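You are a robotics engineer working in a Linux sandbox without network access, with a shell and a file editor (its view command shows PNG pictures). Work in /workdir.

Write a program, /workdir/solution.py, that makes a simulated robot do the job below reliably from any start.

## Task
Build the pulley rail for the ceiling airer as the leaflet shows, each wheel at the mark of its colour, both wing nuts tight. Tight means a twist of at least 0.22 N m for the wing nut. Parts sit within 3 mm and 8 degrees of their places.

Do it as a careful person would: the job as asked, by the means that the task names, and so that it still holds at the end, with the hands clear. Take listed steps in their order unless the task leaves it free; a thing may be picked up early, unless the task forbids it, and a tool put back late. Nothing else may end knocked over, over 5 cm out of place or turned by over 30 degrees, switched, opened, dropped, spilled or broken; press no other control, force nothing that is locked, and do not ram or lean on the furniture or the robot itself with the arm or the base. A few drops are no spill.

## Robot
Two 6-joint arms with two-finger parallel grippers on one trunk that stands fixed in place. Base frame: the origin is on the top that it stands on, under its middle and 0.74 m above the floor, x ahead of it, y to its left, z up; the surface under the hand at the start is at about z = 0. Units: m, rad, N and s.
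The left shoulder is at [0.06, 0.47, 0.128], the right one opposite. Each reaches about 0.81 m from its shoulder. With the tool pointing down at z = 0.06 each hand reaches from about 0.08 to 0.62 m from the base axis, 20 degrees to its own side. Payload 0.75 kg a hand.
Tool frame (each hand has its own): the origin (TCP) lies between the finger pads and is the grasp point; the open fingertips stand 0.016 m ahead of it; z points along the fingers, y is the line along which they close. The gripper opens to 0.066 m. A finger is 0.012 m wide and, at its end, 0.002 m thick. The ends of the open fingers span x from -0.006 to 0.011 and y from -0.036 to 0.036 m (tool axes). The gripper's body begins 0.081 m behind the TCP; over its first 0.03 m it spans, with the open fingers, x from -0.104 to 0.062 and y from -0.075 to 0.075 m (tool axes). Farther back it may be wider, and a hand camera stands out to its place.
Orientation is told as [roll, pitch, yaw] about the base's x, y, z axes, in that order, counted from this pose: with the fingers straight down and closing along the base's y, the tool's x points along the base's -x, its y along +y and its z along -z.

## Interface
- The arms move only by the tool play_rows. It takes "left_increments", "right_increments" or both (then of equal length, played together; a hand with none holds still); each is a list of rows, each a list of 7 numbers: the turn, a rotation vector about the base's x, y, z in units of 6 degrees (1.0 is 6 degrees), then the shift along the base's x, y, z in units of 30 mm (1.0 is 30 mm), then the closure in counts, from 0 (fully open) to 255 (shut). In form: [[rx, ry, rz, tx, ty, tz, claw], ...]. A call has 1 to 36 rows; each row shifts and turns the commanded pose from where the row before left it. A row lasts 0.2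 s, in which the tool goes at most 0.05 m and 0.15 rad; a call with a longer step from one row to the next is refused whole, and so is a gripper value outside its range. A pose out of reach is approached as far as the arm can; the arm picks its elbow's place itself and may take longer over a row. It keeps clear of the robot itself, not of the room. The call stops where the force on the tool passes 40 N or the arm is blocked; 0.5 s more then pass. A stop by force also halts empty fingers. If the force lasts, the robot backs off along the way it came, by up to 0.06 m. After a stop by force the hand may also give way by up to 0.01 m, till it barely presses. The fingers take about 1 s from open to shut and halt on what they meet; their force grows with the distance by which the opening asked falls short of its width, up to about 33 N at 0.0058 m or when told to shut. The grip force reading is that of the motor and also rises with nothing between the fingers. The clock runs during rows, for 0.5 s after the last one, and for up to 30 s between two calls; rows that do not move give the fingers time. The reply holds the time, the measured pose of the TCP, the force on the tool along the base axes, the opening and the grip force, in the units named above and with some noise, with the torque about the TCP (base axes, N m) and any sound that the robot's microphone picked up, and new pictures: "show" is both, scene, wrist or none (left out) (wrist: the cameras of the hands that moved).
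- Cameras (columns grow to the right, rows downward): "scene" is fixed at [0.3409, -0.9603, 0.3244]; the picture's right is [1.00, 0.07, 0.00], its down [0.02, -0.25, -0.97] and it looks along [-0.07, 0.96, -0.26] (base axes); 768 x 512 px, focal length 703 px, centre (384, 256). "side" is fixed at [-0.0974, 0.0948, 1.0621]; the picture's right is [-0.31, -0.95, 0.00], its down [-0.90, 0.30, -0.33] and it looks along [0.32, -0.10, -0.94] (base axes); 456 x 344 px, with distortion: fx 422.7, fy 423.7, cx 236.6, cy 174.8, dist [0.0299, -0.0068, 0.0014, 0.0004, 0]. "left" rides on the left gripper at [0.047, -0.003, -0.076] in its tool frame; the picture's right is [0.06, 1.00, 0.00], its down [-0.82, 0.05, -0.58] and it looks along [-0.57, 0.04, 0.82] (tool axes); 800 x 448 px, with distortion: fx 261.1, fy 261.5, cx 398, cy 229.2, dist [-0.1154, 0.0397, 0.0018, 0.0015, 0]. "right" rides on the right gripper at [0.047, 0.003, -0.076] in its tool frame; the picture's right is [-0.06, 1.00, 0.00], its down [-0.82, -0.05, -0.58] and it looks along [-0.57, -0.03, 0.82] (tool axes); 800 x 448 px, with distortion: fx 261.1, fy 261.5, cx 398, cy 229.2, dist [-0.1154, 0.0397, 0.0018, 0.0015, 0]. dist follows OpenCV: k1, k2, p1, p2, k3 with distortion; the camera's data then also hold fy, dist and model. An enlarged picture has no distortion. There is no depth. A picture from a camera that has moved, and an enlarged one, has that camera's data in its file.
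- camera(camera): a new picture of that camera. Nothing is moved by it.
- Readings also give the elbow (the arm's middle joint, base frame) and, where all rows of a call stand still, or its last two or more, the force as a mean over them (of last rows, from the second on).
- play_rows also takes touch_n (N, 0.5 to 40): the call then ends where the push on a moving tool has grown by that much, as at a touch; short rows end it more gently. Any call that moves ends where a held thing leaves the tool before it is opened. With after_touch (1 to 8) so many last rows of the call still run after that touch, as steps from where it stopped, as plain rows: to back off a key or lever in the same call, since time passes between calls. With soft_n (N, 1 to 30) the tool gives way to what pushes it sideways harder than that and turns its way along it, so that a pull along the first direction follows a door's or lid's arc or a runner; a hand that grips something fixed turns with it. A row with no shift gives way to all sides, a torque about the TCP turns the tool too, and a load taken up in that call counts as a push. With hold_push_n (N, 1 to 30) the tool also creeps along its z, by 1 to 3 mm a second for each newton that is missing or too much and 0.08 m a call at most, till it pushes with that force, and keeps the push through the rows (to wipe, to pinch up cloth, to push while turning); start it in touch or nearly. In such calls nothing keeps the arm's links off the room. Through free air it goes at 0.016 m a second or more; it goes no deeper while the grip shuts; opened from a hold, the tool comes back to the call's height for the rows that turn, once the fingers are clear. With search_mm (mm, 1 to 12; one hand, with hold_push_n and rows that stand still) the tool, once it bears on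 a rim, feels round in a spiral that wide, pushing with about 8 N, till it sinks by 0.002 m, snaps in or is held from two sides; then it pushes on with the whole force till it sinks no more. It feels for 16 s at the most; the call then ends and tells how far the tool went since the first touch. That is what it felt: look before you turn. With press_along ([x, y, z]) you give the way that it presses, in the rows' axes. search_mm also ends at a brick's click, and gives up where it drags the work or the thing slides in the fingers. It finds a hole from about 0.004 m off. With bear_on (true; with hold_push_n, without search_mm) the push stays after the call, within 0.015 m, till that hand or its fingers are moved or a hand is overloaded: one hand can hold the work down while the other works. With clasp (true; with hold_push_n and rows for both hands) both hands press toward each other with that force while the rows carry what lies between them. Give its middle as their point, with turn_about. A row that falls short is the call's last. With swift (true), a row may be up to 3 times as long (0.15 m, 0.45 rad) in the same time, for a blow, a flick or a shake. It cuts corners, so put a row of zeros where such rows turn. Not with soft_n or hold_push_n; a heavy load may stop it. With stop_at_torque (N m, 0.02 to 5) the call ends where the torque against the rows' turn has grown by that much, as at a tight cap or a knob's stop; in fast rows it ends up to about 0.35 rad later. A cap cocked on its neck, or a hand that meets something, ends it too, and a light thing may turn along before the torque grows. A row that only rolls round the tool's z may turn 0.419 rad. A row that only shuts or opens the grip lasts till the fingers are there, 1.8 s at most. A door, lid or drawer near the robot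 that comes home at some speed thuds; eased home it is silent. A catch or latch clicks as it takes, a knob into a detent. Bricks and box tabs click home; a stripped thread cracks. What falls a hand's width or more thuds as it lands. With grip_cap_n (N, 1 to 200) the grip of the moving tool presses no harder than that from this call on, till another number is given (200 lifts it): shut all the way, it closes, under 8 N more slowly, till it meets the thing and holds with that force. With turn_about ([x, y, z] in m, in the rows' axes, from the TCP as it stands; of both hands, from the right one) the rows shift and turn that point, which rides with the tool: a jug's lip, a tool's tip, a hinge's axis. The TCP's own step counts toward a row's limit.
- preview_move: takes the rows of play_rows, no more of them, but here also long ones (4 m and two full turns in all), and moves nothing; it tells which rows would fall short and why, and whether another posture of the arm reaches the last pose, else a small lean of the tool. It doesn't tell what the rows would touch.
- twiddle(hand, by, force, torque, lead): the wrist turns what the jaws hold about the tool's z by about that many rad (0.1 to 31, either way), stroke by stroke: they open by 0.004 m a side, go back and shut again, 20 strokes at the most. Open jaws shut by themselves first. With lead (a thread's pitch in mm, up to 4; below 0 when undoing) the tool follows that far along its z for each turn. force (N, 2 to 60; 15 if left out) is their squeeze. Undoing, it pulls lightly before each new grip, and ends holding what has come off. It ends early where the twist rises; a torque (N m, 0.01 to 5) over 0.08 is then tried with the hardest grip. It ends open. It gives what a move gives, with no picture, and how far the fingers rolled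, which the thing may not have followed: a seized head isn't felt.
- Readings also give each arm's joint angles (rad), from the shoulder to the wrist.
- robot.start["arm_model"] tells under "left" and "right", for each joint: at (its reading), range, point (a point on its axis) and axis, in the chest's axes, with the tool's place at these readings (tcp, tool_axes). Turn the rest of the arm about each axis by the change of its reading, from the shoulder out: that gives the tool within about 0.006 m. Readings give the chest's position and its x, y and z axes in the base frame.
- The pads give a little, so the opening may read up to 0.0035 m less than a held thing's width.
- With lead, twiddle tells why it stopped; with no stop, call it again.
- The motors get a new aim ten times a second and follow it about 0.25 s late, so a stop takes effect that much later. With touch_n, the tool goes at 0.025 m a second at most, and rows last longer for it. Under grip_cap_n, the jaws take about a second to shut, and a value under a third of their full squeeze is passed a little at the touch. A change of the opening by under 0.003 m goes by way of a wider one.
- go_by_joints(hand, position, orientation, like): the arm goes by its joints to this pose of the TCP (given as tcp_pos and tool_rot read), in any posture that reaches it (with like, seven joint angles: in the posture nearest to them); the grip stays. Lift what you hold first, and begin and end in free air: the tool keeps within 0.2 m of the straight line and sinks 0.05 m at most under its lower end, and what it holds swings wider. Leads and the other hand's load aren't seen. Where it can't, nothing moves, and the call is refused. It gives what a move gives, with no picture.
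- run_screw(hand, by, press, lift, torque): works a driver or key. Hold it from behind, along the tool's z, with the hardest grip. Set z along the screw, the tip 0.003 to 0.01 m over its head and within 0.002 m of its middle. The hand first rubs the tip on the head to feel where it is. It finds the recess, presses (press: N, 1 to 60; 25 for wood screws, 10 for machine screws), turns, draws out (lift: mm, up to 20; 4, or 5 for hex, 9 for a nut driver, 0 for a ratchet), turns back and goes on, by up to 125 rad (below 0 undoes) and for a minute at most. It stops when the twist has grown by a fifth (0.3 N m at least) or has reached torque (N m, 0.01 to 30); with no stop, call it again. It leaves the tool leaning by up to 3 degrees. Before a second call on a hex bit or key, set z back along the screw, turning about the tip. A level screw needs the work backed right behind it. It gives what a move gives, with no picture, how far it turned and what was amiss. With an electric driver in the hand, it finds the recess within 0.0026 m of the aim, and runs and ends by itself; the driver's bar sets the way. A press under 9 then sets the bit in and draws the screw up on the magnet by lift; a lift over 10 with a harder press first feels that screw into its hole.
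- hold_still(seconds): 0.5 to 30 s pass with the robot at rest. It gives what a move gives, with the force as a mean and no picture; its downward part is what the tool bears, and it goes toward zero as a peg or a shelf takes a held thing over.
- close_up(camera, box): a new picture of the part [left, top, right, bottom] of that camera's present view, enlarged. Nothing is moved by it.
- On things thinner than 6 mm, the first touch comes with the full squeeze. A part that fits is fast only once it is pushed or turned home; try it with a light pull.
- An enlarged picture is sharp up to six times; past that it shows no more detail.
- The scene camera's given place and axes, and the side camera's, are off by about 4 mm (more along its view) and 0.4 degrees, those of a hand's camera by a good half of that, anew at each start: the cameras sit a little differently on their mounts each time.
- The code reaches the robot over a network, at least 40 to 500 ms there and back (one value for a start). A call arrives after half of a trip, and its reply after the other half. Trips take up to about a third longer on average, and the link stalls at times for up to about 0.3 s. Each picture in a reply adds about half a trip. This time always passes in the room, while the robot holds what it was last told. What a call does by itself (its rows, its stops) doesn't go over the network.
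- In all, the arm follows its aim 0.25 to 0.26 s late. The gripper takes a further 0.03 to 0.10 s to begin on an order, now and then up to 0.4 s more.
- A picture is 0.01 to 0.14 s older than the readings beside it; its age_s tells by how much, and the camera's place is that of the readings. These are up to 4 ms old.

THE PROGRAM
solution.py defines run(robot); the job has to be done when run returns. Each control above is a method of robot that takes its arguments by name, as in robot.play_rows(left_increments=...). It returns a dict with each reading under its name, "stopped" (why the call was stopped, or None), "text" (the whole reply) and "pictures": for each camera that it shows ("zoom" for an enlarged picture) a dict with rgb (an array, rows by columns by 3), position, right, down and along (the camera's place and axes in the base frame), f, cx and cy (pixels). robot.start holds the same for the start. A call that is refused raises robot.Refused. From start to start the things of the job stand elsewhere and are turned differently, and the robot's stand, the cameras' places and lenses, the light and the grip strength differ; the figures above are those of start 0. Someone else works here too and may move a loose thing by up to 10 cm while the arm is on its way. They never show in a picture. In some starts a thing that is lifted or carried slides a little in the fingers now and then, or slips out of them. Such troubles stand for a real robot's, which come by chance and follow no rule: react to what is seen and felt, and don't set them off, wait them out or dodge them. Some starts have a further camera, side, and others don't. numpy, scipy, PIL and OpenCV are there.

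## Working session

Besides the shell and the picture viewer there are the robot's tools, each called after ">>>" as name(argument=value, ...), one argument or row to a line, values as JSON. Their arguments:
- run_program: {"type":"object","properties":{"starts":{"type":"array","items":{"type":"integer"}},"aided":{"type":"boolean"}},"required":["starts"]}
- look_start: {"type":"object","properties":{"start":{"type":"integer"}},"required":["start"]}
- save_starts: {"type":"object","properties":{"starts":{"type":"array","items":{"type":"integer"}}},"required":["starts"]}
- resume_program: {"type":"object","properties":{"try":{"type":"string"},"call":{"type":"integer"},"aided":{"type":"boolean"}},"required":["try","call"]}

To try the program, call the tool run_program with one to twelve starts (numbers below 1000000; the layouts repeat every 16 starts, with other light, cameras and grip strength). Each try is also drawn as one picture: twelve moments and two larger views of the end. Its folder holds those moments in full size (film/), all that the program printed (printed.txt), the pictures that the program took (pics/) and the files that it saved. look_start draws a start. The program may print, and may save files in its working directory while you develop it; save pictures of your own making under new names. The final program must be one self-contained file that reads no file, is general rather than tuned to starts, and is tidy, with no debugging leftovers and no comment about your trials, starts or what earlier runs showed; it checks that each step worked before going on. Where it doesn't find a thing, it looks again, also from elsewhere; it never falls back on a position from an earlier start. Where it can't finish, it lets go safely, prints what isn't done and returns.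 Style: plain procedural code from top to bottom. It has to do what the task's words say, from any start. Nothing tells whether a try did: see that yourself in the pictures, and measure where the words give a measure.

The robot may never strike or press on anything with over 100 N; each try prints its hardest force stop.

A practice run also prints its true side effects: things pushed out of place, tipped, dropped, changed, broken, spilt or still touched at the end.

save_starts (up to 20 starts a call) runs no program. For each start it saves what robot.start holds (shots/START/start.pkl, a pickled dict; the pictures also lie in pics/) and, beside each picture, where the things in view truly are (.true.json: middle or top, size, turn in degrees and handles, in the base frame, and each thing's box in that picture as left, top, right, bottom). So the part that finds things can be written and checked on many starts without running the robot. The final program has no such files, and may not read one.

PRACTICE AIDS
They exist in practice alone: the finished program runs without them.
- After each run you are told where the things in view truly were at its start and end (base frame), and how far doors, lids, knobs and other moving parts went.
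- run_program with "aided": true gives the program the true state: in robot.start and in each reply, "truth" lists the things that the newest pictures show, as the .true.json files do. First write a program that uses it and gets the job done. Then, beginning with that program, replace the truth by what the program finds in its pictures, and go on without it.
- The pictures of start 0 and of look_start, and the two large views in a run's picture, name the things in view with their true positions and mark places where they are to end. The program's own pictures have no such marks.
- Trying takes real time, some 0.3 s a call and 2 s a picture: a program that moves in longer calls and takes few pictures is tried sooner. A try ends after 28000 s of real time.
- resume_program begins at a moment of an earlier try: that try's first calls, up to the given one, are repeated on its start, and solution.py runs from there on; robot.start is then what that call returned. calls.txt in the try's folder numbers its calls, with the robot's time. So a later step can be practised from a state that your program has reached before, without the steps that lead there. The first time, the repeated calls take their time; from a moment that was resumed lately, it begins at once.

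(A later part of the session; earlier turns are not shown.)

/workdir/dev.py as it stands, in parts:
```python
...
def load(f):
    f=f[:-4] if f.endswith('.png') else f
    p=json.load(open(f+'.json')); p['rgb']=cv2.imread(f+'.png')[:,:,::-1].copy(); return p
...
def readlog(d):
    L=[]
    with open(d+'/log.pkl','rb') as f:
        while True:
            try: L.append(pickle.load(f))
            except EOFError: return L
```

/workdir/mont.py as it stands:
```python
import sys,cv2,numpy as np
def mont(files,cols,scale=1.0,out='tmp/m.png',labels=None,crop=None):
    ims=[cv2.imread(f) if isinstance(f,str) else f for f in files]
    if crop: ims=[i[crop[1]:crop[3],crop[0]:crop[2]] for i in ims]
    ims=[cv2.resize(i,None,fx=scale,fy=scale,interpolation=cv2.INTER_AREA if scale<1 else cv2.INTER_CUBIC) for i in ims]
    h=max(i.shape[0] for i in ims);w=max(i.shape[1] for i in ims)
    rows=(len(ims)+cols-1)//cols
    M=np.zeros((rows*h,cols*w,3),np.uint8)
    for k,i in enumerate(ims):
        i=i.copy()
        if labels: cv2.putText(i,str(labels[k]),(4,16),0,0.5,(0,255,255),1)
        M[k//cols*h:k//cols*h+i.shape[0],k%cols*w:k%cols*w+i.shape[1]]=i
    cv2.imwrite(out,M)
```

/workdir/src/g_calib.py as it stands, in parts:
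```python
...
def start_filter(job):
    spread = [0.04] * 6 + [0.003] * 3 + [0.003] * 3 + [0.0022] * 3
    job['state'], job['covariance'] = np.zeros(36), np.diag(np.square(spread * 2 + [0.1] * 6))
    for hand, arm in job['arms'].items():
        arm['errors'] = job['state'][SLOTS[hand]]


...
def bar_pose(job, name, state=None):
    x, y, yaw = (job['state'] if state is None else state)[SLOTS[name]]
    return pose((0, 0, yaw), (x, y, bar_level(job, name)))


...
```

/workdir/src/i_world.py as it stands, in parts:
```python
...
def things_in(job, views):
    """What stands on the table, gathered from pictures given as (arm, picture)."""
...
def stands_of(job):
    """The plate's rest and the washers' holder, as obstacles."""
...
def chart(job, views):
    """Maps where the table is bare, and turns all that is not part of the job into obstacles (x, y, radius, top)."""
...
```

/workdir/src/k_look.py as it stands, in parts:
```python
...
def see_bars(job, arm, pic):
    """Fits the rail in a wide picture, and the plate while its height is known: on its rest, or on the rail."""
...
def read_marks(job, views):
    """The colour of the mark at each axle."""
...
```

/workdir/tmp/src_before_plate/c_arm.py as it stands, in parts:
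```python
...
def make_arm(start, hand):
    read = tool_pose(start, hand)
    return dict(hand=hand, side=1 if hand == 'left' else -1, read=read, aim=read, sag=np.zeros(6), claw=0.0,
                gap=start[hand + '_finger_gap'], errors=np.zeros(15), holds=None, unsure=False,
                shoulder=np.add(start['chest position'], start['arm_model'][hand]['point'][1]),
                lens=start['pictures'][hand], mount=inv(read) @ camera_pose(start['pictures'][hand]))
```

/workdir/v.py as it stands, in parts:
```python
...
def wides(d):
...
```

```bash
cd /workdir && cat src/g_calib.py src/h_see.py src/i_world.py; cat ed.py rec.py build.sh final.sh x9.py t47.py v.py
```

```text
# ---------------------------------------------------------------- learning the arms' errors
# One filter holds both arms' errors and the places (x, y, yaw) of the rail and of the plate on its rest.

SLOTS = {'left': slice(0, 15), 'right': slice(15, 30), 'rail': slice(30, 33), 'plate': slice(33, 36)}


def start_filter(job):
    spread = [0.04] * 6 + [0.003] * 3 + [0.003] * 3 + [0.0022] * 3
    job['state'], job['covariance'] = np.zeros(36), np.diag(np.square(spread * 2 + [0.1] * 6))
    for hand, arm in job['arms'].items():
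        arm['errors'] = job['state'][SLOTS[hand]]


def plate_is_on(job):
    return any(seat[0] == 'plate' for seat in job['fitted'])


def bar_level(job, name):
    return 0.0 if name == 'rail' else PLATE_SEAT if plate_is_on(job) else PLATE_REST


def bar_pose(job, name, state=None):
    x, y, yaw = (job['state'] if state is None else state)[SLOTS[name]]
    return pose((0, 0, yaw), (x, y, bar_level(job, name)))


def loosen(job, name, shift, turn):
    """Allows for a bar having been pushed."""
    job['covariance'][SLOTS[name], SLOTS[name]] += np.diag(np.square([shift, shift, turn]))


def tie(job, name, other):
    """Has one bar lie right over or under the other, within the play of the plate's holes."""
    state, P, a, b = job['state'], job['covariance'], SLOTS[name], SLOTS[other]
    state[a] = state[b] + (0, 0, np.pi * round((state[a][2] - state[b][2]) / np.pi))
    P[a] = P[b]
    P[:, a] = P[:, b]
    loosen(job, name, 0.0005, 0.003)


def with_slack(information, spread, T=np.eye(4)):
    """Weakens a fit by an unknown small turn and shift, taken about the pose T in the thing's frame."""
    G = np.zeros((6, 6))
    G[:3, :3] = G[3:, 3:] = T[:3, :3]
    G[3:, :3] = np.cross(T[:3, 3], T[:3, :3].T).T
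    G = G * spread
    return information - information @ G @ np.linalg.solve(np.eye(6) + G.T @ information @ G, G.T @ information)


def learn(job, predict, seen, information):
    """Corrects the filter by a pose that was seen; False if that pose is far from what the filter allows."""
    state, P = job['state'].copy(), job['covariance']
    values, vectors = np.linalg.eigh(information)
    root = (vectors * np.sqrt(np.maximum(values, 0))).T
    for _ in range(2):
        miss = root @ step_between(seen, predict(state))
        J = np.stack([root @ step_between(seen, predict(state + d)) - miss for d in np.eye(36) * 1e-6], 1) * 1e6
        S = J @ P @ J.T + np.eye(6)
        gain, surprise = np.linalg.solve(S, J @ P).T, J @ (state - job['state']) - miss
        state = job['state'] + gain @ surprise
    job['trace'].append('m%.0f' % (surprise @ np.linalg.solve(S, surprise)))  #D
    if surprise @ np.linalg.solve(S, surprise) > 60:
        return False
    job['state'][:], job['covariance'] = state, P - gain @ S @ gain.T
    return True


def in_camera(arm, pic, place, state):
    return inv(true_camera(arm, pic, state[SLOTS[arm['hand']]])) @ place(state)


def expected(job, arm, pic, place):
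    """Where in the camera a thing at place(state) should lie, and how unsure that is."""
    guess = in_camera(arm, pic, place, job['state'])
    J = np.stack([step_between(guess, in_camera(arm, pic, place, job['state'] + d)) for d in np.eye(36) * 1e-6], 1)
    return guess, np.sqrt(np.maximum(np.diag(J @ job['covariance'] @ J.T), 0)) * 1e6


def learn_from(job, arm, pic, seen, information, place):
    """The same for a thing on the table, whose pose is place(state)."""
    information = with_slack(information / (8 if 'dist' in pic else 3), [0.002] * 3 + [0.0004] * 3,
                             inv(seen) @ inv(true_mount(arm)))
    return learn(job, partial(in_camera, arm, pic, place), seen, information)


def learn_fingers(job, arm, pic):
    seen, share, information = locate(pic, lambda eye: finger_outline(pic['gap']), inv(true_mount(arm)),
                                      [0.006] * 3 + [0.005] * 3, 0.008, 0.006)
    if share > 0.6:
        learn(job, lambda state: inv(true_mount(arm, state[SLOTS[arm['hand']]])), seen,
              with_slack(information / 3, [0.001] * 3 + [0.0002] * 3))
    return share > 0.6

# ---------------------------------------------------------------- finding things on the table

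def from_above(arm, pic, z, cell):
    """The picture laid flat at height z: colours relative to the table's, what is in sight, the grid's corner."""
    camera = true_camera(arm, pic)
    reach = 1.35 * camera[2, 3]
    corner = np.round((camera[:2, 3] - reach) / cell) * cell
    steps = np.arange(int(2 * reach / cell)) * cell
    x, y = np.meshgrid(corner[0] + steps, corner[1] + steps, indexing='ij')
    points = apply(inv(camera), np.stack([x, y, np.full_like(x, z)], -1))
    uv = project(pic, points).astype(np.float32)
    clear = (~behind_fingers(arm, pic)).astype(np.uint8)
    clear[:2] = clear[-2:] = clear[:, :2] = clear[:, -2:] = 0
    sight = (cv2.remap(clear, uv, None, cv2.INTER_NEAREST) > 0) & (points[..., 2] > 0.02)
    sight &= np.hypot(x - camera[0, 3], y - camera[1, 3]) < reach
    return cv2.remap(tones(pic), uv, None, cv2.INTER_LINEAR), sight, corner


def log_colours(rgb):
    mix = np.array([[1 / 3, 1 / 3, 1 / 3], [1, -1, 0], [0, 1, -1]], np.float32)
    return cv2.transform(np.log(rgb.astype(np.float32) + 12), mix)


def tones(pic):
    """Brightness, redness and yellowness, each counted from that of the table top."""
    if 'tones' not in pic:
        colours = log_colours(cv2.GaussianBlur(pic['rgb'], (0, 0), 0.6))
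        sample = colours[:170:3, ::3].reshape(-1, 3)
        warm = (sample[:, 0] > 4.2) & (sample[:, 1] + sample[:, 2] > 0.12) & (np.abs(sample[:, 1:]).max(1) < 0.5)
        table = np.median(sample[warm] if warm.sum() > 100 else sample, axis=0)
        for _ in range(4):
            like = sample[np.linalg.norm((sample - table) / (0.35, 0.07, 0.07), axis=1) < 1]
            table = like.mean(0) if len(like) else table
        pic['tones'] = colours - table
    return pic['tones']


def rough_bar(arm, pic, name, z):
    """The places (x, y, yaw) where a box the size of the rail or the plate best covers that bar's colour."""
    cell = 0.004
    length, width = (0.36, 0.06) if name == 'rail' else (0.32, 0.052)
    tone, sight, corner = from_above(arm, pic, z, cell)
    if name == 'rail':
        like = (tone[..., 1] + tone[..., 2] < -0.2) & (tone[..., 1] > -0.4) & (tone[..., 0] > -0.8)
    else:
        like = (tone[..., 1] < -0.4) & (tone[..., 2] < -0.05) & (tone[..., 2] > -0.55)
    like, other = (like & sight).astype(np.float32), (wood(tone) & ~like & sight).astype(np.float32)
    x, y = np.meshgrid(*[np.arange(-52, 53) * cell] * 2, indexing='ij')
    found = []
    for yaw in np.radians(np.arange(-90, 90, 2.5)):
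        along, across = np.abs(x * np.cos(yaw) + y * np.sin(yaw)), np.abs(y * np.cos(yaw) - x * np.sin(yaw))
        inside = ((along < length / 2) & (across < width / 2)).astype(np.float32)
        round_it = ((along < length / 2 + 0.02) & (across < width / 2 + 0.02)) - inside
        score = (cv2.filter2D(like, -1, inside - 1.5 * round_it, borderType=cv2.BORDER_CONSTANT)
                 - 0.5 * cv2.filter2D(other, -1, inside, borderType=cv2.BORDER_CONSTANT)) / inside.sum()
        for _ in range(2):
            i, j = np.unravel_index(score.argmax(), score.shape)
            found.append((score[i, j], corner[0] + i * cell, corner[1] + j * cell, yaw))
            score[max(i - 25, 0):i + 25, max(j - 40, 0):j + 40] = 0
    places = []
    for score, x, y, yaw in sorted(found, reverse=True):
        if score > 0.24 and all(np.hypot(x - other[0], y - other[1]) > 0.1 for other in places):
            places.append((x, y, yaw))
    return places[:2]


def bar_outline(job, name):
    if name == 'plate':
        return partial(plate_outline, seated=plate_is_on(job))
    return partial(rail_outline, fitted=job['fitted'])


def turn_grid(spread, step):
    counts = np.minimum(np.round(np.asarray(spread) / step), 1).astype(int)
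    axes = [np.linspace(-s, s, 2 * n + 1) * n for s, n in zip(spread, counts)]
    return [(a, b, c) for a in axes[0] for b in axes[1] for c in axes[2]]


def find_bar(job, arm, pic, name):
    """Looks for the rail or the plate all over a wide picture; if it is not where the filter has it, starts anew."""
    view, blind, fits = inv(true_camera(arm, pic)), behind_fingers(arm, pic), []
    for x, y, yaw in rough_bar(arm, pic, name, bar_level(job, name) + PLATE_THICK):
        for turn in (0, np.pi) if name == 'rail' else (0,):
            guess = view @ pose((0, 0, yaw + turn), (x, y, bar_level(job, name)))
            fits.append(locate(pic, bar_outline(job, name), guess, [0.06] * 3 + [0.02] * 3, 0.03, 0.022, blind,
                               turn_grid((0.06, 0.06, 0.025), 0.02), (7, 5, 4, 3, 2, 2)) + ((x, y, yaw + turn),))
        job['dbg'] = [round(f[1], 2) for f in fits]  #D
        seen, share, information, place = max(fits, key=lambda fit: fit[1])
        if share > 0.6:
            break
    else:
        return False
    if name in job['found'] and learn_from(job, arm, pic, seen, information, partial(bar_pose, job, name)):
        return True
    job['found'].add(name)
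    job['state'][SLOTS[name]] = place
    job['covariance'][SLOTS[name]] = job['covariance'][:, SLOTS[name]] = 0
    loosen(job, name, 0.1, 0.3)
    return learn_from(job, arm, pic, seen, information, partial(bar_pose, job, name))


def follow_bar(job, arm, pic, name, least=100):
    """Fits the rail or the plate near where the filter has it; returns its pose in the camera, or None."""
    place, blind, outline = partial(bar_pose, job, name), behind_fingers(arm, pic), bar_outline(job, name)
    guess, spread = expected(job, arm, pic, place)
    if len(in_picture(pic, guess, outline(inv(guess)[:3, 3]), blind)[0]) < least:
        return None
    span = min(3 * spread[3:].max() + 0.002, 0.04)
    seen, share, information = locate(pic, outline, guess, 3 * spread + ([0.005] * 3 + [0.002] * 3), span, span / 2,
                                      blind, turn_grid(1.5 * spread[:3], (0.04, 0.03, 0.02)))
    job['dbg'] = (round(share, 2),)  #D
    if share < 0.58:
        return None
    return seen if learn_from(job, arm, pic, seen, information, place) else None


def wood(tone):
    return np.linalg.norm(tone / np.float32((0.6, 0.13, 0.14)), axis=2) < 1


def blobs(arm, pic):
    """The small patches of a wide picture that are not table: place, weight, and likeness to each kind of part."""
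    cell = 0.0015
    tone, sight, corner = from_above(arm, pic, 0.01, cell)
    eye = true_camera(arm, pic)[:3, 3]
    # A washer is told from its brown holder by being more orange.
    masks = [((tone[..., 1] + tone[..., 2] > level) & (tone[..., 1] > 0.15), ['washer']) for level in (0.28, 0.34)]
    bare = (wood(tone) & sight).astype(np.float32)
    tone = tone - cv2.blur(tone * bare[..., None], (45, 45)) / (cv2.blur(bare, (45, 45))[..., None] + 0.02)
    odd = np.linalg.norm(tone / np.float32((0.42, 0.12, 0.13)), axis=2) > 1
    square, found = np.ones((3, 3), np.uint8), []
    border = cv2.dilate((~sight).astype(np.uint8), square) > 0
    for mask, kinds in [(odd, [kind for kind in LOOKS if kind != 'washer'])] + masks:
        mask = cv2.morphologyEx((mask & sight).astype(np.uint8), cv2.MORPH_CLOSE, square)
        count, labels, stats, _ = cv2.connectedComponentsWithStats(mask)
        for k in set(range(1, count)) - set(labels[border]):
            if not 60e-6 < stats[k, 4] * cell ** 2 < 3500e-6:
                continue
            cells = np.argwhere(labels == k)
            middle, sides, angle = cv2.minAreaRect(cells.astype(np.int32))
            place, (width, length) = corner + np.array(middle) * cell, np.sort(sides) + 1
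            slant = np.linalg.norm(place - eye[:2]) / eye[2]
            look = np.r_[width * cell * 1000, length * cell * 1000 - 14 * slant, len(cells) / (width * length),
                         tone[labels == k].mean(0)]
            likeness = {kind: 1 / (1 + (((look - np.array(LOOKS[kind])[:, 0]) / np.array(LOOKS[kind])[:, 1]) ** 2)
                                   .sum() / 8) ** 3 for kind in kinds}
            if max(likeness.values()) > 0.02:
                found.append((place, 1 / (0.15 + slant ** 2), likeness, np.radians(angle + 90 * (sides[0] < sides[1]))))
    return found


def loose_plate(views):
    """The plate's pose however it lies, from the picture that shows most of it; None if none shows it well."""
    leans = [(roll, pitch, yaw) for roll in (-0.5, -0.25, 0, 0.25, 0.5) for pitch in (-0.07, 0, 0.07)
             for yaw in (-0.025, 0, 0.025)]
    best, most = None, 0.5
    for arm, pic in views:
        camera, blind = true_camera(arm, pic), behind_fingers(arm, pic)
        for x, y, yaw in rough_bar(arm, pic, 'plate', 0.02):
            guess = inv(camera) @ pose((0, 0, yaw), (x, y, 0.016))
            seen, share, _ = locate(pic, plate_outline, guess, [0.4, 0.1, 0.1] + [0.03] * 3, 0.03, 0.025, blind, leans,
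                                    (7, 5, 4, 3, 2, 2))
            outline = plate_outline(inv(seen)[:3, 3])
            share *= len(in_picture(pic, seen, outline, blind)[0]) / len(outline)
            if share > most:
                best, most = camera @ seen, share
        if most > 0.72:
            break
    return best


def lean_of(T):
    """The turn that takes the upright to the z axis of a pose."""
    axis = np.cross((0, 0, 1), T[:3, 2])
    return axis / np.sinc(np.arccos(np.clip(T[2, 2], -1, 1)) / np.pi)


def thing_at(kind, T, score=1.0):
    """A thing on the table; all but the plate are taken to stand upright."""
    lean = lean_of(T) * (kind == 'plate')
    return dict(kind=kind, score=score, place=T[:2, 3], z=T[2, 3], yaw=yaw_of(pose(-lean) @ T), lean=lean)


def thing_pose(thing, yaw=None):
    return pose(thing['lean'], np.r_[thing['place'], thing['z']]) @ about(2, thing['yaw'] if yaw is None else yaw)


def things_in(job, views):
    """What stands on the table, gathered from pictures given as (arm, picture)."""
    groups = []
    for blob in sorted((blob for view in views for blob in blobs(*view)), key=lambda blob: -blob[1]):
        group = next((group for group in groups if np.linalg.norm(group[0][0] - blob[0]) < 0.016), None)
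        groups.append([blob]) if group is None else group.append(blob)
    things = []
    for group in groups:
        weights = np.array([blob[1] for blob in group])
        scores = {kind: weights @ [blob[2].get(kind, 0) for blob in group] / (weights.sum() + 1) for kind in LOOKS}
        kind, place = max(scores, key=scores.get), weights @ [blob[0] for blob in group] / weights.sum()
        on_rail = (np.abs(apply(inv(bar_pose(job, 'rail')), np.r_[place, 0])[:2]) < (0.18, 0.03)).all()
        if scores[kind] > 0.07 and not on_rail:
            T = pose((0, 0, group[0][3]), np.r_[place, PEG_HEIGHT * (kind == 'washer')])
            things.append(thing_at(kind, T, scores[kind]))
    plate = None if plate_is_on(job) else loose_plate(views)
    return things if plate is None else things + [thing_at('plate', plate)]


def stands_of(job):
    """The plate's rest and the washers' holder, as obstacles."""
    rest = [(x, y, 0.012, PLATE_REST) for x in (-0.1, 0.1) for y in (-0.03, -0.015, 0, 0.015, 0.03)]
    rest += [(x, 0, 0.024, 0.004) for x in np.linspace(-0.16, 0.16, 17)]
    stands = [(*apply(job['rest'], (x, y, 0))[:2], radius, top) for x, y, radius, top in rest]
    for thing in likeliest(job, 'washer', 2):
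        stands += [(*thing['place'], 0.036, 0.004), (*thing['place'], 0.003, 0.018)]
    return stands


def likeliest(job, kind, count):
    things = [thing for thing in job['things'] if thing['kind'] == kind]
    return sorted(things, key=lambda thing: -thing['score'])[:count]


def map_places():
    return MAP_CORNER + MAP_CELL * np.stack(np.meshgrid(*map(np.arange, MAP_SIZE), indexing='ij'), -1)


def chart(job, views):
    """Maps where the table is bare, and turns all that is not part of the job into obstacles (x, y, radius, top)."""
    places = map_places()
    bare, seen, pale = (np.zeros(MAP_SIZE) for _ in range(3))
    for arm, pic in views:
        tone, sight, corner = from_above(arm, pic, 0.0, MAP_CELL / 2)
        index = ((places - corner) / (MAP_CELL / 2))[..., ::-1].astype(np.float32)
        clean = cv2.morphologyEx((wood(tone) & sight).astype(np.uint8), cv2.MORPH_OPEN, np.ones((5, 5), np.uint8))
        white = sight & (tone[..., 0] > 0) & (tone[..., 1] + tone[..., 2] < -0.15)
        eye = true_camera(arm, pic)[:3, 3]
        weight = 1 / (0.15 + ((places - eye[:2]) ** 2).sum(2) / eye[2] ** 2)
        for total, mask in ((bare, clean), (seen, sight), (pale, white)):
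            total += weight * cv2.remap(mask.astype(np.uint8), index, None, cv2.INTER_NEAREST)
    bare, seen, pale = bare > 0.3 * seen, seen > 0, pale > 0.2 * seen
    ours = np.zeros(MAP_SIZE, bool)
    for T in [bar_pose(job, 'rail'), job['rest']] + [thing_pose(thing) for thing in likeliest(job, 'plate', 1)]:
        local = apply(inv(T), np.dstack([places, np.zeros(MAP_SIZE)]))
        ours |= (np.abs(local[..., 0]) < 0.2) & (np.abs(local[..., 1]) < 0.045)
    for thing in job['things']:
        if thing['score'] > 0.12:
            ours |= np.linalg.norm(places - thing['place'], axis=2) < 0.014 + shape_of(thing['kind'])['radius']
    for x, y, radius, _ in job['stands']:
        ours |= np.linalg.norm(places - (x, y), axis=2) < 0.014 + radius
    other = cv2.morphologyEx((seen & ~bare & ~ours).astype(np.uint8), cv2.MORPH_OPEN, np.ones((2, 2), np.uint8))
    # A large pale thing is a leaflet on its stand: it leans back from its near edge. All else is taken to be low.
    board = cv2.morphologyEx(other, cv2.MORPH_OPEN, np.ones((21, 21), np.uint8))
    count, labels = cv2.connectedComponents(board)
    board = np.isin(labels, [k for k in range(1, count) if pale[labels == k].mean() > 0.6])
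    board = (cv2.dilate(board.astype(np.uint8), np.ones((7, 7), np.uint8)) & other) > 0
    depth = np.zeros(MAP_SIZE)
    for i in range(1, MAP_SIZE[0]):
        depth[i] = board[i] * (depth[i - 1] + MAP_CELL)
    tops = np.where(board, np.minimum(0.005 + 1.75 * depth, 0.28), 0.06)
    keep = (other > 0) & (np.indices(MAP_SIZE) % 2 == 0).all(0)
    job['others'] = np.c_[places[keep], np.full(keep.sum(), 0.005), tops[keep]]


def shape_of(kind):
    return PARTS['wheel' if kind in COLOURS else kind]
def sub(f,a,b):
    s=open('/workdir/src/'+f).read(); assert s.count(a)==1,(f,a,s.count(a)); open('/workdir/src/'+f,'w').write(s.replace(a,b))
def setdef(f,name,text):
    """replaces a top-level function"""
    import re
    s=open('/workdir/src/'+f).read(); a=s.index('def %s('%name); m=re.search(r'\n\n\n(?=\S)',s[a:]); b=a+m.start() if m else len(s.rstrip())
    open('/workdir/src/'+f,'w').write(s[:a]+text.strip('\n')+s[b:] if text.strip() else s[:a]+s[b:].lstrip('\n'))

import pickle, time
LOG=[]
def slim(r):
    return {k:({c:{a:b for a,b in p.items() if a!='rgb'} for c,p in v.items()} if k=='pictures' else v) for k,v in r.items()}
class Rec:
    def __init__(s,robot): s.r=robot; s.start=robot.start; s.Refused=robot.Refused; s.last=robot.start; LOG.append(('start',{},slim(robot.start),0)); s.f=open('log.pkl','wb'); pickle.dump(LOG[0],s.f)
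    def __getattr__(s,name):
        f=getattr(s.r,name)
        def g(**k):
            t=time.time(); r=f(**k)
            LOG.append((name,k,slim(r),time.time()-t))
            if 'left_tcp_pos' in r: s.last=r
            pickle.dump(LOG[-1],s.f); s.f.flush()
            return r
        return g
def checkpoint(job,number):
    pickle.dump(({k:v for k,v in job.items() if k!='robot'},len(LOG)-1),open('ck%02d.pkl'%number,'wb'))
    say(job,'step',number)
def resume(robot,path):
    job,c=pickle.load(open('/workdir/runs/'+path,'rb'))
    job['robot']=Rec(robot); job['trace']=[]
    for h,a in job['arms'].items(): a['errors']=job['state'][SLOTS[h]]; a.setdefault('unsure',False)
    return job
def say(job, *words):
    with open('trace.txt', 'a') as f:
        print('   ', ' '.join(str(t) for t in job['trace']).replace('np.float64', '').replace('np.float32', '').replace('array', '').replace("'", '').replace(', ', ',').replace('  ', ' '), file=f)
        print('[%d]' % (len(LOG) - 1), *words, file=f)
    job['trace'].clear()
#!/bin/bash
cd /workdir
cat src/[a-y]_*.py rec.py src/z_run.py $1 > solution.py
python3 -m py_compile solution.py
python3 lint.py solution.py
#!/bin/bash
cd /workdir
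cat src/[a-y]_*.py src/z_run.py | grep -v '#D$' | python3 -c "
import sys,re
s=sys.stdin.read()
s=re.sub(r'\n+(# -{20,})',r'\n\n\n\1',s); s=re.sub(r'\n+(def |class )',lambda m:'\n\n\n'+m.group(1),s)
s=re.sub(r'(\n#[^\n]*)\n\n\n(def )',r'\1\n\n\2',s)
open('solution.py','w').write(s.strip()+'\n')"
python3 -m py_compile solution.py
python3 lint.py solution.py u
awk 'length>120{print FILENAME": "FNR": "length}' solution.py
wc -l solution.py

def run(robot):
    job=resume(robot,'029_start21/ck13.pkl')
    job['rest']=bar_pose(job,'plate')
    for t in job['things']: t['lean']=np.zeros(3)
    real=globals()['insert']; drops=[0,1,2]
    def dropping(job,arm,seat):
        if drops:
            k=drops.pop(0); R=bar_pose(job,'rail'); y=yaw_of(part_pose(arm))
            place=[job['rest'][:3,3]+(-0.04,-0.01,0.05),(0.36,-0.04,0.06),R[:3,3]+(0.04,0.01,0.07)][k]
            carry(job,arm,pose((0,0,y+(0,0.1,-0.05)[k]),place))
            claw=arm['claw']
            set_gap(job,arm,0.066)
        return real(job,arm,seat)
    globals()['insert']=dropping
    seat=('plate',0.0,0.0,PLATE_SEAT)
    say(job,persist(job,partial(fit_part,job,seat,1)))
from v import *
import sys
def nutpics(d,a,b):
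    n=max(int(f[-6:-4]) for f in glob.glob(d+'/ck*.pkl') if pickle.load(open(f,'rb'))[1]<=a)
    job=ck(d,n); L=readlog(d)
    fs=sorted(glob.glob(d+'/pics/*zoom.png'),key=lambda f:int(os.path.basename(f).split('_')[0])); k=max(len(fs)-sum(l[0]=='close_up' for l in L),0)
    for i,(nm,ar,r,t) in enumerate(L):
        if 'left_tcp_pos' in r: last=r
        if nm=='close_up':
            k+=1
            if a<=i<=b:
                p=load(fs[k-1]); p.update(r['pictures']['zoom']); h=ar['camera']; p.update(hand=h,call=i,load=None,gap=last[h+'_finger_gap'],read=tool_pose(last,h)); yield job,p
if __name__=='__main__':
    ims=[]
    for d,a,b in (('runs/033_start33',640,648),('runs/033_start34',606,614),('runs/033_start26',790,798)):
        for job,p in list(nutpics(d,a,b))[-4:]:
            ims.append(cv2.resize(p['rgb'][:,176:624,::-1],(380,380)))
    cv2.imwrite('tmp/a.png',np.vstack([np.hstack(ims[i:i+4]) for i in range(0,12,4)]))
from k import *
def ck(d,n):
    job,c=pickle.load(open(f'{d}/ck%02d.pkl'%n,'rb'))
    for h,a in job['arms'].items(): a['errors']=job['state'][SLOTS[h]]
    return job
def zooms(d):
    """pictures with the call number and the last reading before"""
    L=readlog(d); out=[]; last=None
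    files={tuple(np.round(json.load(open(f))['position'],6))+(round(json.load(open(f))['f'],2),):f[:-5] for f in glob.glob(d+'/pics/*zoom.json')}
    fs=sorted(glob.glob(d+'/pics/*zoom.png'),key=lambda f:int(os.path.basename(f).split('_')[0])); k=max(len(fs)-sum(l[0]=='close_up' for l in L),0)
    for i,(n,a,r,t) in enumerate(L):
        if 'left_tcp_pos' in r: last=r
        if n=='close_up':
            p=load(fs[k]); k+=1
            p.update(r['pictures']['zoom']); p['hand']=a['camera']; p['call']=i; p['load']=None; p['last']=last
            if a['camera'] in('left','right'): p['gap']=last[a['camera']+'_finger_gap']; p['read']=tool_pose(last,a['camera'])
            out.append(p)
    return out
def show(p,T,S,scale=2,blind=None,gain=1.0,reach=4):
    im=cv2.resize((255*(p['rgb'][:,:,::-1]/255.)**(1/gain)).astype(np.uint8),None,fx=scale,fy=scale,interpolation=cv2.INTER_CUBIC)
    S,uv,n=in_picture(p,T,S,blind); off,st=nearest_edges(p,uv,n,reach)
    for q,nn,o,s in zip(uv,n,off,st):
        a=(q+.5)*scale-.5; b=a+nn*o*scale*5
        cv2.line(im,tuple((a*16).astype(int)),tuple((b*16).astype(int)),(0,0,255) if s>0.12 else (255,0,0),1,cv2.LINE_AA,4)
        cv2.circle(im,tuple((a*16).astype(int)),20,(0,255,0),-1,cv2.LINE_AA,4)
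    return im
def wides(d):
    L=readlog(d)
    fs=sorted(glob.glob(d+'/pics/*_left.png')+glob.glob(d+'/pics/*_right.png'),key=lambda f:int(os.path.basename(f).split('_')[0]))
    W=[(i,l) for i,l in enumerate(L) if (l[0]=='play_rows' and l[1].get('show')) or l[0]=='camera']; out=[]; 
    for f,(i,l) in zip(fs[-len(W):],W):
        h=list(l[2]['pictures'])[0]; r=next(L[k][2] for k in range(i,-1,-1) if 'left_tcp_pos' in L[k][2])
        p=load(f); p.update(read=tool_pose(r,h),gap=r[h+'_finger_gap'],load=None,call=i,hand=h); out.append(p)
    return out
```

```bash
cd /workdir && ls runs/033_start32; cat runs/033_start32/printed.txt | tail; tail -5 runs/033_start32/calls.txt; tail -3 runs/033_start32/trace.txt | cut -c1-400; cat ctx.py lg.py k.py; free -m
```

```text
calls.txt
film
film.png
log.pkl
pics
printed.txt
solution.py
trace.txt
33 82.6 s play_rows
34 84.4 s play_rows
35 86.5 s play_rows
36 88.5 s play_rows
37 90.8 s play_rows
[19] calibrated [-0.3 -0.1  0.2  1.8  1.7  0.9]
    m1 m2 (r,True,[(0.43),(0.84)]) m1 (r,True,((0.86),)) m0 (p,True,((0.81),)) m1 (r,True,((0.83),)) m0 (p,True,((0.85),)) m1 (r,True,((0.89),)) (p,False,None) m1 (r,True,((0.86),)) m0 (p,True,((0.88),)) m1 (r,True,((0.87),)) m1 (p,True,((0.82),)) m0 (r,True,((0.87),)) m1 (p,True,((0.79),)) m1 (r,True,((0.88),)) m0 (p,True,((0.79),)) (r,False,None) m1 (p,True,((0.81),)) m0 (r,True,((0.83),)) (p,Fa
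[37] calibrated [ 1.2  0.2 -0.  -3.1  0.8 -0. ]
import sys,re
d,pat=sys.argv[1:3]; n=int(sys.argv[3]) if len(sys.argv)>3 else 1; w=int(sys.argv[4]) if len(sys.argv)>4 else 500
L=[re.sub(r' m\d+','',l.rstrip()) for l in open(f'runs/{d}/trace.txt')]
for i,l in enumerate(L):
    if re.search(pat,l):
        for k in range(max(i-n,0),i+1):
            if L[k].strip() and not re.match(r' +\((r|p),(True|False|np)',L[k]): print(L[k][-w:])
from k import *
import sys
def dump(d,a,b,full=False):
    L=readlog(d)
    for i in range(a,min(b+1,len(L))):
        n,k,r,t=L[i]
        if n=='play_rows':
            h='left' if 'left_increments' in k else 'right'
            rows=np.array(k[h+'_increments']); o={x:y for x,y in k.items() if 'incr' not in x}
            print(i,h[0],len(rows),(rows[:,3:6].sum(0)*30).round(1),(rows[:,:3].sum(0)*6).round(1),round(rows[-1,6]),o or '',np.array(r[h+'_tcp_pos'])*1e3,np.degrees(r[h+'_tool_rot']).round(1),r[h+'_contact_force'],r[h+'_torque'][2],round(r[h+'_finger_gap']*1e3,1),(r['stopped'] or '')[8:(400 if full else 18)])
        elif n not in('close_up','camera','preview_move'): print(i,n,k,r['text'].split('chest axes')[-1][50:])
if __name__=='__main__': dump('runs/'+sys.argv[1],int(sys.argv[2]),int(sys.argv[3]),len(sys.argv)>4)
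from dev import *
import glob as _g
for _f in sorted(_g.glob('/workdir/src/[a-y]_*.py')): exec(compile(open(_f).read(),_f,'exec'))
               total        used        free      shared  buff/cache   available
Mem:            3984         348        3209          13         659        3636
Swap:              0           0           0
```

```bash
cd /workdir && cat dev.py | head -40; cat ds.py | head -40; cat runs/033_start32/printed.txt; ls runs/033_start32/pics | wc -l
```

```text
import numpy as np, cv2, json, glob, pickle, os
from scipy.spatial.transform import Rotation as Rot
from scipy.optimize import least_squares
from mont import mont
np.set_printoptions(precision=3,suppress=True,linewidth=200)
R0=np.diag([-1.,1.,-1.])
def rotm(rpy): return Rot.from_euler('xyz',rpy).as_matrix()@R0
def load(f):
    f=f[:-4] if f.endswith('.png') else f
    p=json.load(open(f+'.json')); p['rgb']=cv2.imread(f+'.png')[:,:,::-1].copy(); return p
def campose(p):
    R=np.array([p['right'],p['down'],p['along']],float).T
    u,_,v=np.linalg.svd(R); T=np.eye(4); T[:3,:3]=u@v; T[:3,3]=p['position']; return T
def proj(p,P):
    x=P[...,0]/P[...,2]; y=P[...,1]/P[...,2]
    if 'dist' in p:
        k1,k2,p1,p2,k3=p['dist']; r=x*x+y*y; s=1+r*(k1+r*(k2+r*k3))
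        x,y=x*s+2*p1*x*y+p2*(r+2*x*x), y*s+p1*(r+2*y*y)+2*p2*x*y
    return np.stack([p['f']*x+p['cx']-.5,p.get('fy',p['f'])*y+p['cy']-.5],-1)
def app(T,P): return P@T[:3,:3].T+T[:3,3]
def inv(T): return np.linalg.inv(T)
def se3(r,t):
    T=np.eye(4); T[:3,:3]=Rot.from_rotvec(r).as_matrix(); T[:3,3]=t; return T
def topview(p,T,x0,x1,y0,y1,z,res):
    # T: object->camera
    xs=np.arange(x0,x1,res); ys=np.arange(y1,y0,-res)
    X,Y=np.meshgrid(xs,ys); P=app(T,np.stack([X,Y,np.full_like(X,z)],-1))
    uv=proj(p,P).astype(np.float32); uv[P[...,2]<0.01]=-1
    return cv2.remap(p['rgb'],uv[...,0],uv[...,1],cv2.INTER_LINEAR)
def readlog(d):
    L=[]
    with open(d+'/log.pkl','rb') as f:
        while True:
            try: L.append(pickle.load(f))
            except EOFError: return L
from v import *
def truth(s):
    th={}
    for f in glob.glob(f'shots/{s%16}/pics/*.true.json'):
        for t in json.load(open(f))['things']:
            n=t['name'].split(); th[(n[0] if 'wheel' in n else n[-1],tuple(t['centre']))]=t
    return sorted(th)
def dataset():
    out=[]
    for d in sorted(glob.glob('runs/007_*')+glob.glob('runs/026_*')+glob.glob('runs/029_*')+glob.glob('runs/03[2-9]_*')):
        if not os.path.exists(d+'/ck00.pkl'): continue
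        c=f'tmp/ds_{os.path.basename(d)}.pkl'
        if not os.path.exists(c):
            try:
                job,n=pickle.load(open(d+'/ck00.pkl','rb'))
                W=[p for p in wides(d) if p['call']<=n]
            except Exception as e: print(d,e); continue
            pickle.dump((job,W),open(c,'wb'))
        job,W=pickle.load(open(c,'rb'))
        for h,a in job['arms'].items(): a['errors']=job['state'][SLOTS[h]]
        yield int(d.split("start")[1]),job,W
64
```

```bash
cd /workdir && cat > t50.py <<'E'
from v import *
import resource,time,sys
d='runs/033_start32'
L=readlog(d); W=wides(d)
print(len(L),len(W),[p['call'] for p in W])
import pickle
st=pickle.load(open('shots/0/start.pkl','rb'))
st2=dict(L[0][2]); 
for h in('left','right'): st2['pictures'][h]['rgb']=np.zeros((448,800,3),np.uint8)
class R: start=st2
job=dict(robot=R,arms={h:make_arm(st2,h) for h in('left','right')},fitted=[],things=[],others=np.zeros((0,4)),trace=[],found=set(),stands=[])
start_filter(job)
def mem(): return resource.getrusage(0).ru_maxrss//1024
views=[]
for p in W:
    arm=job['arms'][p['hand']]; t=time.time()
    see_bars(job,arm,p); views.append((arm,p)); print(p['call'],job['found'],mem(),round(time.time()-t,1))
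job['rest']=bar_pose(job,'plate')
t=time.time(); th=things_in(job,views); print(mem(),time.time()-t,[(x['kind'],x['place']) for x in th])
job['things']=th; job['stands']=stands_of(job); t=time.time(); chart(job,views); print(mem(),time.time()-t); print(read_marks(job,views))
E
python3 t50.py
```

```text
38 26 [7, 8, 9, 10, 11, 12, 13, 14, 15, 16, 17, 18, 19, 25, 26, 27, 28, 29, 30, 31, 32, 33, 34, 35, 36, 37]
7 {'rail', 'plate'} 185 3.1
8 {'rail', 'plate'} 199 0.2
9 {'rail', 'plate'} 214 0.2
10 {'rail', 'plate'} 229 0.1
11 {'rail', 'plate'} 244 0.2
12 {'rail', 'plate'} 259 0.2
13 {'rail', 'plate'} 274 0.2
14 {'rail', 'plate'} 289 0.1
15 {'rail', 'plate'} 289 0.0
16 {'rail', 'plate'} 304 0.1
17 {'rail', 'plate'} 319 0.1
18 {'rail', 'plate'} 319 0.0
19 {'rail', 'plate'} 334 0.1
25 {'rail', 'plate'} 349 1.3
26 {'rail', 'plate'} 364 0.2
27 {'rail', 'plate'} 379 0.2
28 {'rail', 'plate'} 394 0.1
29 {'rail', 'plate'} 409 0.2
30 {'rail', 'plate'} 424 0.2
31 {'rail', 'plate'} 439 0.2
32 {'rail', 'plate'} 454 0.2
33 {'rail', 'plate'} 469 0.1
34 {'rail', 'plate'} 484 0.1
35 {'rail', 'plate'} 499 0.1
36 {'rail', 'plate'} 515 0.1
37 {'rail', 'plate'} 530 0.1
644 7.385216474533081 [('spacer', array([ 0.21 , -0.074])), ('washer', array([ 0.43, -0.35])), ('bush', array([0.174, 0.129])), ('spacer', array([ 0.185, -0.252])), ('nut', array([ 0.275, -0.299])), ('roller', array([ 0.474, -0.407])), ('roller', array([ 0.201, -0.165])), ('washer', array([ 0.43 , -0.296])), ('green', array([0.38, 0.32])), ('nut', array([ 0.279, -0.379])), ('blue', array([0.107, 0.234])), ('bush', array([0.232, 0.002])), ('red', array([0.303, 0.182])), ('bush', array([0.317, 0.286])), ('bush', array([0.419, 0.15 ])), ('yellow', array([0.064, 0.096])), ('roller', array([ 0.383, -0.407])), ('plate', array([ 0.426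, -0.077]))]
644 0.2565150260925293
('red', 'yellow', 'green', 'blue')
```

```bash
cd /workdir && for s in 26 33 29 25 31 39; do echo "=== $s"; python3 ctx.py 033_start$s 'Setback' 1 420 | head -14; done
```

```text
=== 26
    (see,(0.66),([-0.7,-0.2,-2.6]),([0.3,0. ])) 1.5/11/0.4 touched | 0.5/6/0.2 0.4/6/0.3 (at,([-0.3, 1.4, 1.9])) (gap,0.0203)
[246] Setback: the bush was not gripped
,(33.0),(2.0),0.11,False) (see,(0.5),([-0.3,-0.1,-0.9]),([0.2,0.1])) (see,(0.64),([-0.2,-0.2,-0.9]),([0.1,0.2])) (N,(32.0),(2.0),-0.14,True) 0.14 0.14 0.19 0.21 0.16 0.14 0.17 0.11 0.16 0.24 0.25 0.21 0.3 0.36 0.31 0.38 0.39 0.38 0.44 0.56 (see,(0.73),([-0.4, 0.3,-0.1]),([0.1,0.1])) (see,(0.5),([-1.6, 0.4, 2. ]),([-0.6,-0.1])) (see,(0.46),([-1.8, 0.3, 2.4]),([-0.3,-0.1])) (see,(0.44),([-2.1, 0.4, 2.6]),([-0.1, 0.2]))
[768] Setback: the nut was not seen on its stud
    (see,(0.76),([ 0.4,-0.2,-4.9]),([0.2,0.3])) (see,(0.45),([-1.3, 0.7, 2.1]),([-0.5,-0.2])) (see,(0.46),([-1.2, 0.7, 2.1]),([-0.3,-0.1])) (see,(0.44),([-1. , 0.8, 1.9]),([-0. , 0.1]))
[798] Setback: the nut was not seen on its stud
    (see,(0.76),([ 0.6,-0.2,-5.1]),([0. ,0.2])) (see,(0.46),([-1.2, 0.8, 1.8]),([-0.1, 0.4])) (see,(0.46),([-1.3, 0.9, 2.6]),([-0.5,-0.4])) (see,(0.44),([-1.3, 0.7, 2.6]),([-0.2, 0.2]))
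[828] Setback: the nut was not seen on its stud
    (see,(0.76),([ 0.4,-0.3,-4.8]),([0.1,0.2])) (see,(0.45),([-1.1, 1. , 3.1]),([0. ,0.1])) (see,(0.46),([-1.4, 0.8, 2.3]),([-0.2,-0.2])) (see,(0.44),([-1.4, 0.8, 2.9]),([-0.6,-0.2]))
[858] Setback: the nut was not seen on its stud
    (see,(0.74),([ 0.8,-0.3,-4.8]),([0.1,0.3])) (see,(0.45),([-1.2, 0.8, 2. ]),([-0.3, 0.1])) (see,(0.47),([-1.2, 0.7, 1.9]),([-0.2, 0.3])) (see,(0.45),([-1.3, 0.6, 1.8]),([-0. , 0.3]))
[888] Setback: the nut was not seen on its stud
=== 33
    (see,(0.87),([-1.6, 0.6, 0.4]),([-0.2,-0.2])) 1.0/7/0.0 0.7/3/0.1 (at,([-0.6,-0.2, 0.6])) (gap,0.0003)
[85] Setback: the roller was not gripped
0.8, 2.4]),([0.3,0.1])) (see,(0.6),([ 0.2, 0. ,-0.6]),([0.2,0. ])) (N,(38.8),(2.0),0.12,False) (see,(0.75),([ 0.1,-0.1, 0.1]),([ 0.6,-0.1])) (N,(38.9),(2.0),0.14,False) (see,(0.73),([ 0.1,-0. ,-0.6]),([ 0.6,-0.3])) (N,(38.3),(2.0),0.16,False) (see,(0.54),([ 0.4,-0.2,-0.5]),([0.1,0.1])) (see,(0.81),([-0.4, 0. ,-0. ]),([0.1,0.1])) (see,(0.56),([ 0.4, 0.1,-0.2]),([0.4,0.1])) (see,(0.78),([-0.2, 0.1, 0.2]),([ 0.1,-0. ]))
[648] Setback: the nut was not seen on its stud
    (see,(0.73),([-0. ,-0.8, 0.7]),([ 0.7,-0.1])) (N,(37.7),(2.0),0.13,False) (see,(0.54),([-0.2,-0. ,-1. ]),([ 0.3,-0.1])) (see,(0.81),([-0.1, 0.3, 0.2]),([0.1,0.1])) (see,(0.56),([ 0.1,-0.3, 0.1]),([0.3,0.1])) (see,(0.79),([-0.3, 0.1,-0.1]),([-0., 0.]))
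[685] Setback: the nut was not seen on its stud
    (see,(0.7),([ 0.2,-0.9,-0. ]),([-0.3, 0.5])) (N,(37.0),(2.0),0.16,False) (see,(0.54),([ 0.1, 0.1,-0.6]),([0.2,0. ])) (N,(36.4),(2.0),0.09,False) (see,(0.7),([-0.4, 0.1,-0.6]),([ 0.5,-0.2])) (N,(35.8),(2.0),0.13,False) (see,(0.53),([-0. ,-0.2,-0.3]),([ 0. ,-0.1])) (see,(0.81),([-0.2, 0.2,-0.4]),([ 0.1,-0.1])) (see,(0.54),([ 0.2,-0. ,-0.2]),([ 0.2,-0. ])) (see,(0.8),([-0.3,-0.2, 0.2]),([0.,0.]))
[736] Setback: the nut was not seen on its stud
),(2.0),0.14,False) (see,(0.7),([-0.3, 0.3,-0.8]),([ 0.4,-0.5])) (N,(34.4),(1.9),0.12,False) (see,(0.57),([ 0.5,-0.1,-0.6]),([-0.1,-0.3])) (N,(33.8),(1.9),0.13,False) (see,(0.72),([-0.3,-0.1,-0.5]),([ 0.5,-0.3])) (N,(33.3),(2.0),0.15,False) (see,(0.53),([ 0.5,-0. ,-0.3]),([ 0.1,-0.2])) (see,(0.79),([-0.3, 0.1,-0.3]),([0.2,0.3])) (see,(0.54),([ 0.3,-0.1, 0. ]),([ 0.1,-0.1])) (see,(0.81),([-0.4, 0.3,-0.2]),([0.2,0.1]))
[794] Setback: the nut was not seen on its stud
=== 29
False) (see,(0.65),([ 0.1,-0.1,-0.7]),([-0.2,-0.1])) (N,(36.2),(1.6),0.1,False) (see,(0.8),([-0. , 0.2,-0.6]),([-0.4,-0.1])) (N,(35.6),(1.6),0.13,False) (see,(0.83),([ 0.3,-0.1, 0. ]),([-0.2,-0.1])) (N,(35.6),(1.5),0.11,False) (see,(0.83),([-0.3, 0.1,-0.5]),([-0.3,-0.4])) (N,(35.1),(1.6),0.12,False) (see,(0.84),([ 0. ,-0. ,-1.3]),([-0.2, 0.1])) (N,(33.8),(1.6),0.09,False) (see,(0.86),([ 0.2, 0.5,-0.4]),([-0.3,-0.1]))
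[572] Setback: the nut was not gripped on its stud
=== 25
    (see,(0.6),([ 0.6,-0.1, 0.2]),([0.1,0. ])) (see,(0.77),([ 0.1, 0.4,-0.1]),([0.2,0.4])) 2.3/7/0.9 2.3/5/1.1 2.3/5/1.1 2.3/4/1.3 | 1.5/8/0.3 1.3/2/0.5 1.5/-1/0.6 1.0/-1/0.2 | 1.6/5/0.8 0.4/3/0.4 (at,([ 0.6, 1.5,11.7]))
[467] Setback: something is in the way of the fingers at the nut
=== 31
    (see,(0.03),([ -4.2,-12.9, 11.1]),([ 0.,-0.]))
[312] Setback: the yellow is not where it was
) (stud,(0.62),([0.3,0.6])) 0.4/5/0.6 0.9/4/0.6 1.2/1/0.6 0.6/-2/0.9 | 0.8/6/0.2 1.8/6/0.4 0.7/1/0.1 (tip,([ 0.7, 0.8,10.4]),[1.4,6.2,10.0]) (stroke,None,([ 7.5, 0.1,10.5])) (rail,((0.85),)) (see,(0.19),([ 3.2, 1.8,-5. ]),([-0.1, 0. ])) (rail,((0.84),)) (see,(0.16),([0.8,5.6,1.6]),([-0.3,-0.1])) (rail,((0.79),)) (see,(0.18),([-0.6, 0.8, 5.6]),([-0.2, 0.4])) (rail,((0.81),)) (see,(0.12),([ 2.8,-0.9, 4.9]),([0.4,0.3]))
[542] Setback: the nut is not on its seat
[708] Setback: no nut was found
    (see,(0.27),([ 8.9, 3.5,13.2]),([-0.1, 0.4]))
[731] Setback: the nut is not where it was
    (see,(0.25),([ 7.4, 3.8,16.9]),([ 0.1,-0.1]))
[756] Setback: the nut is not where it was
    (see,(0.26),([ 8.1, 4. ,16. ]),([0. ,0.6]))
[781] Setback: the nut is not where it was
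    (see,(0.25),([10. , 2.8,11. ]),([-0.2, 0.3]))
[806] Setback: the nut is not where it was
=== 39
    (see,(0.02),([-12. , -9.3, 1.3]),([ 0.,-0.]))
[265] Setback: the bush is not where it was
```

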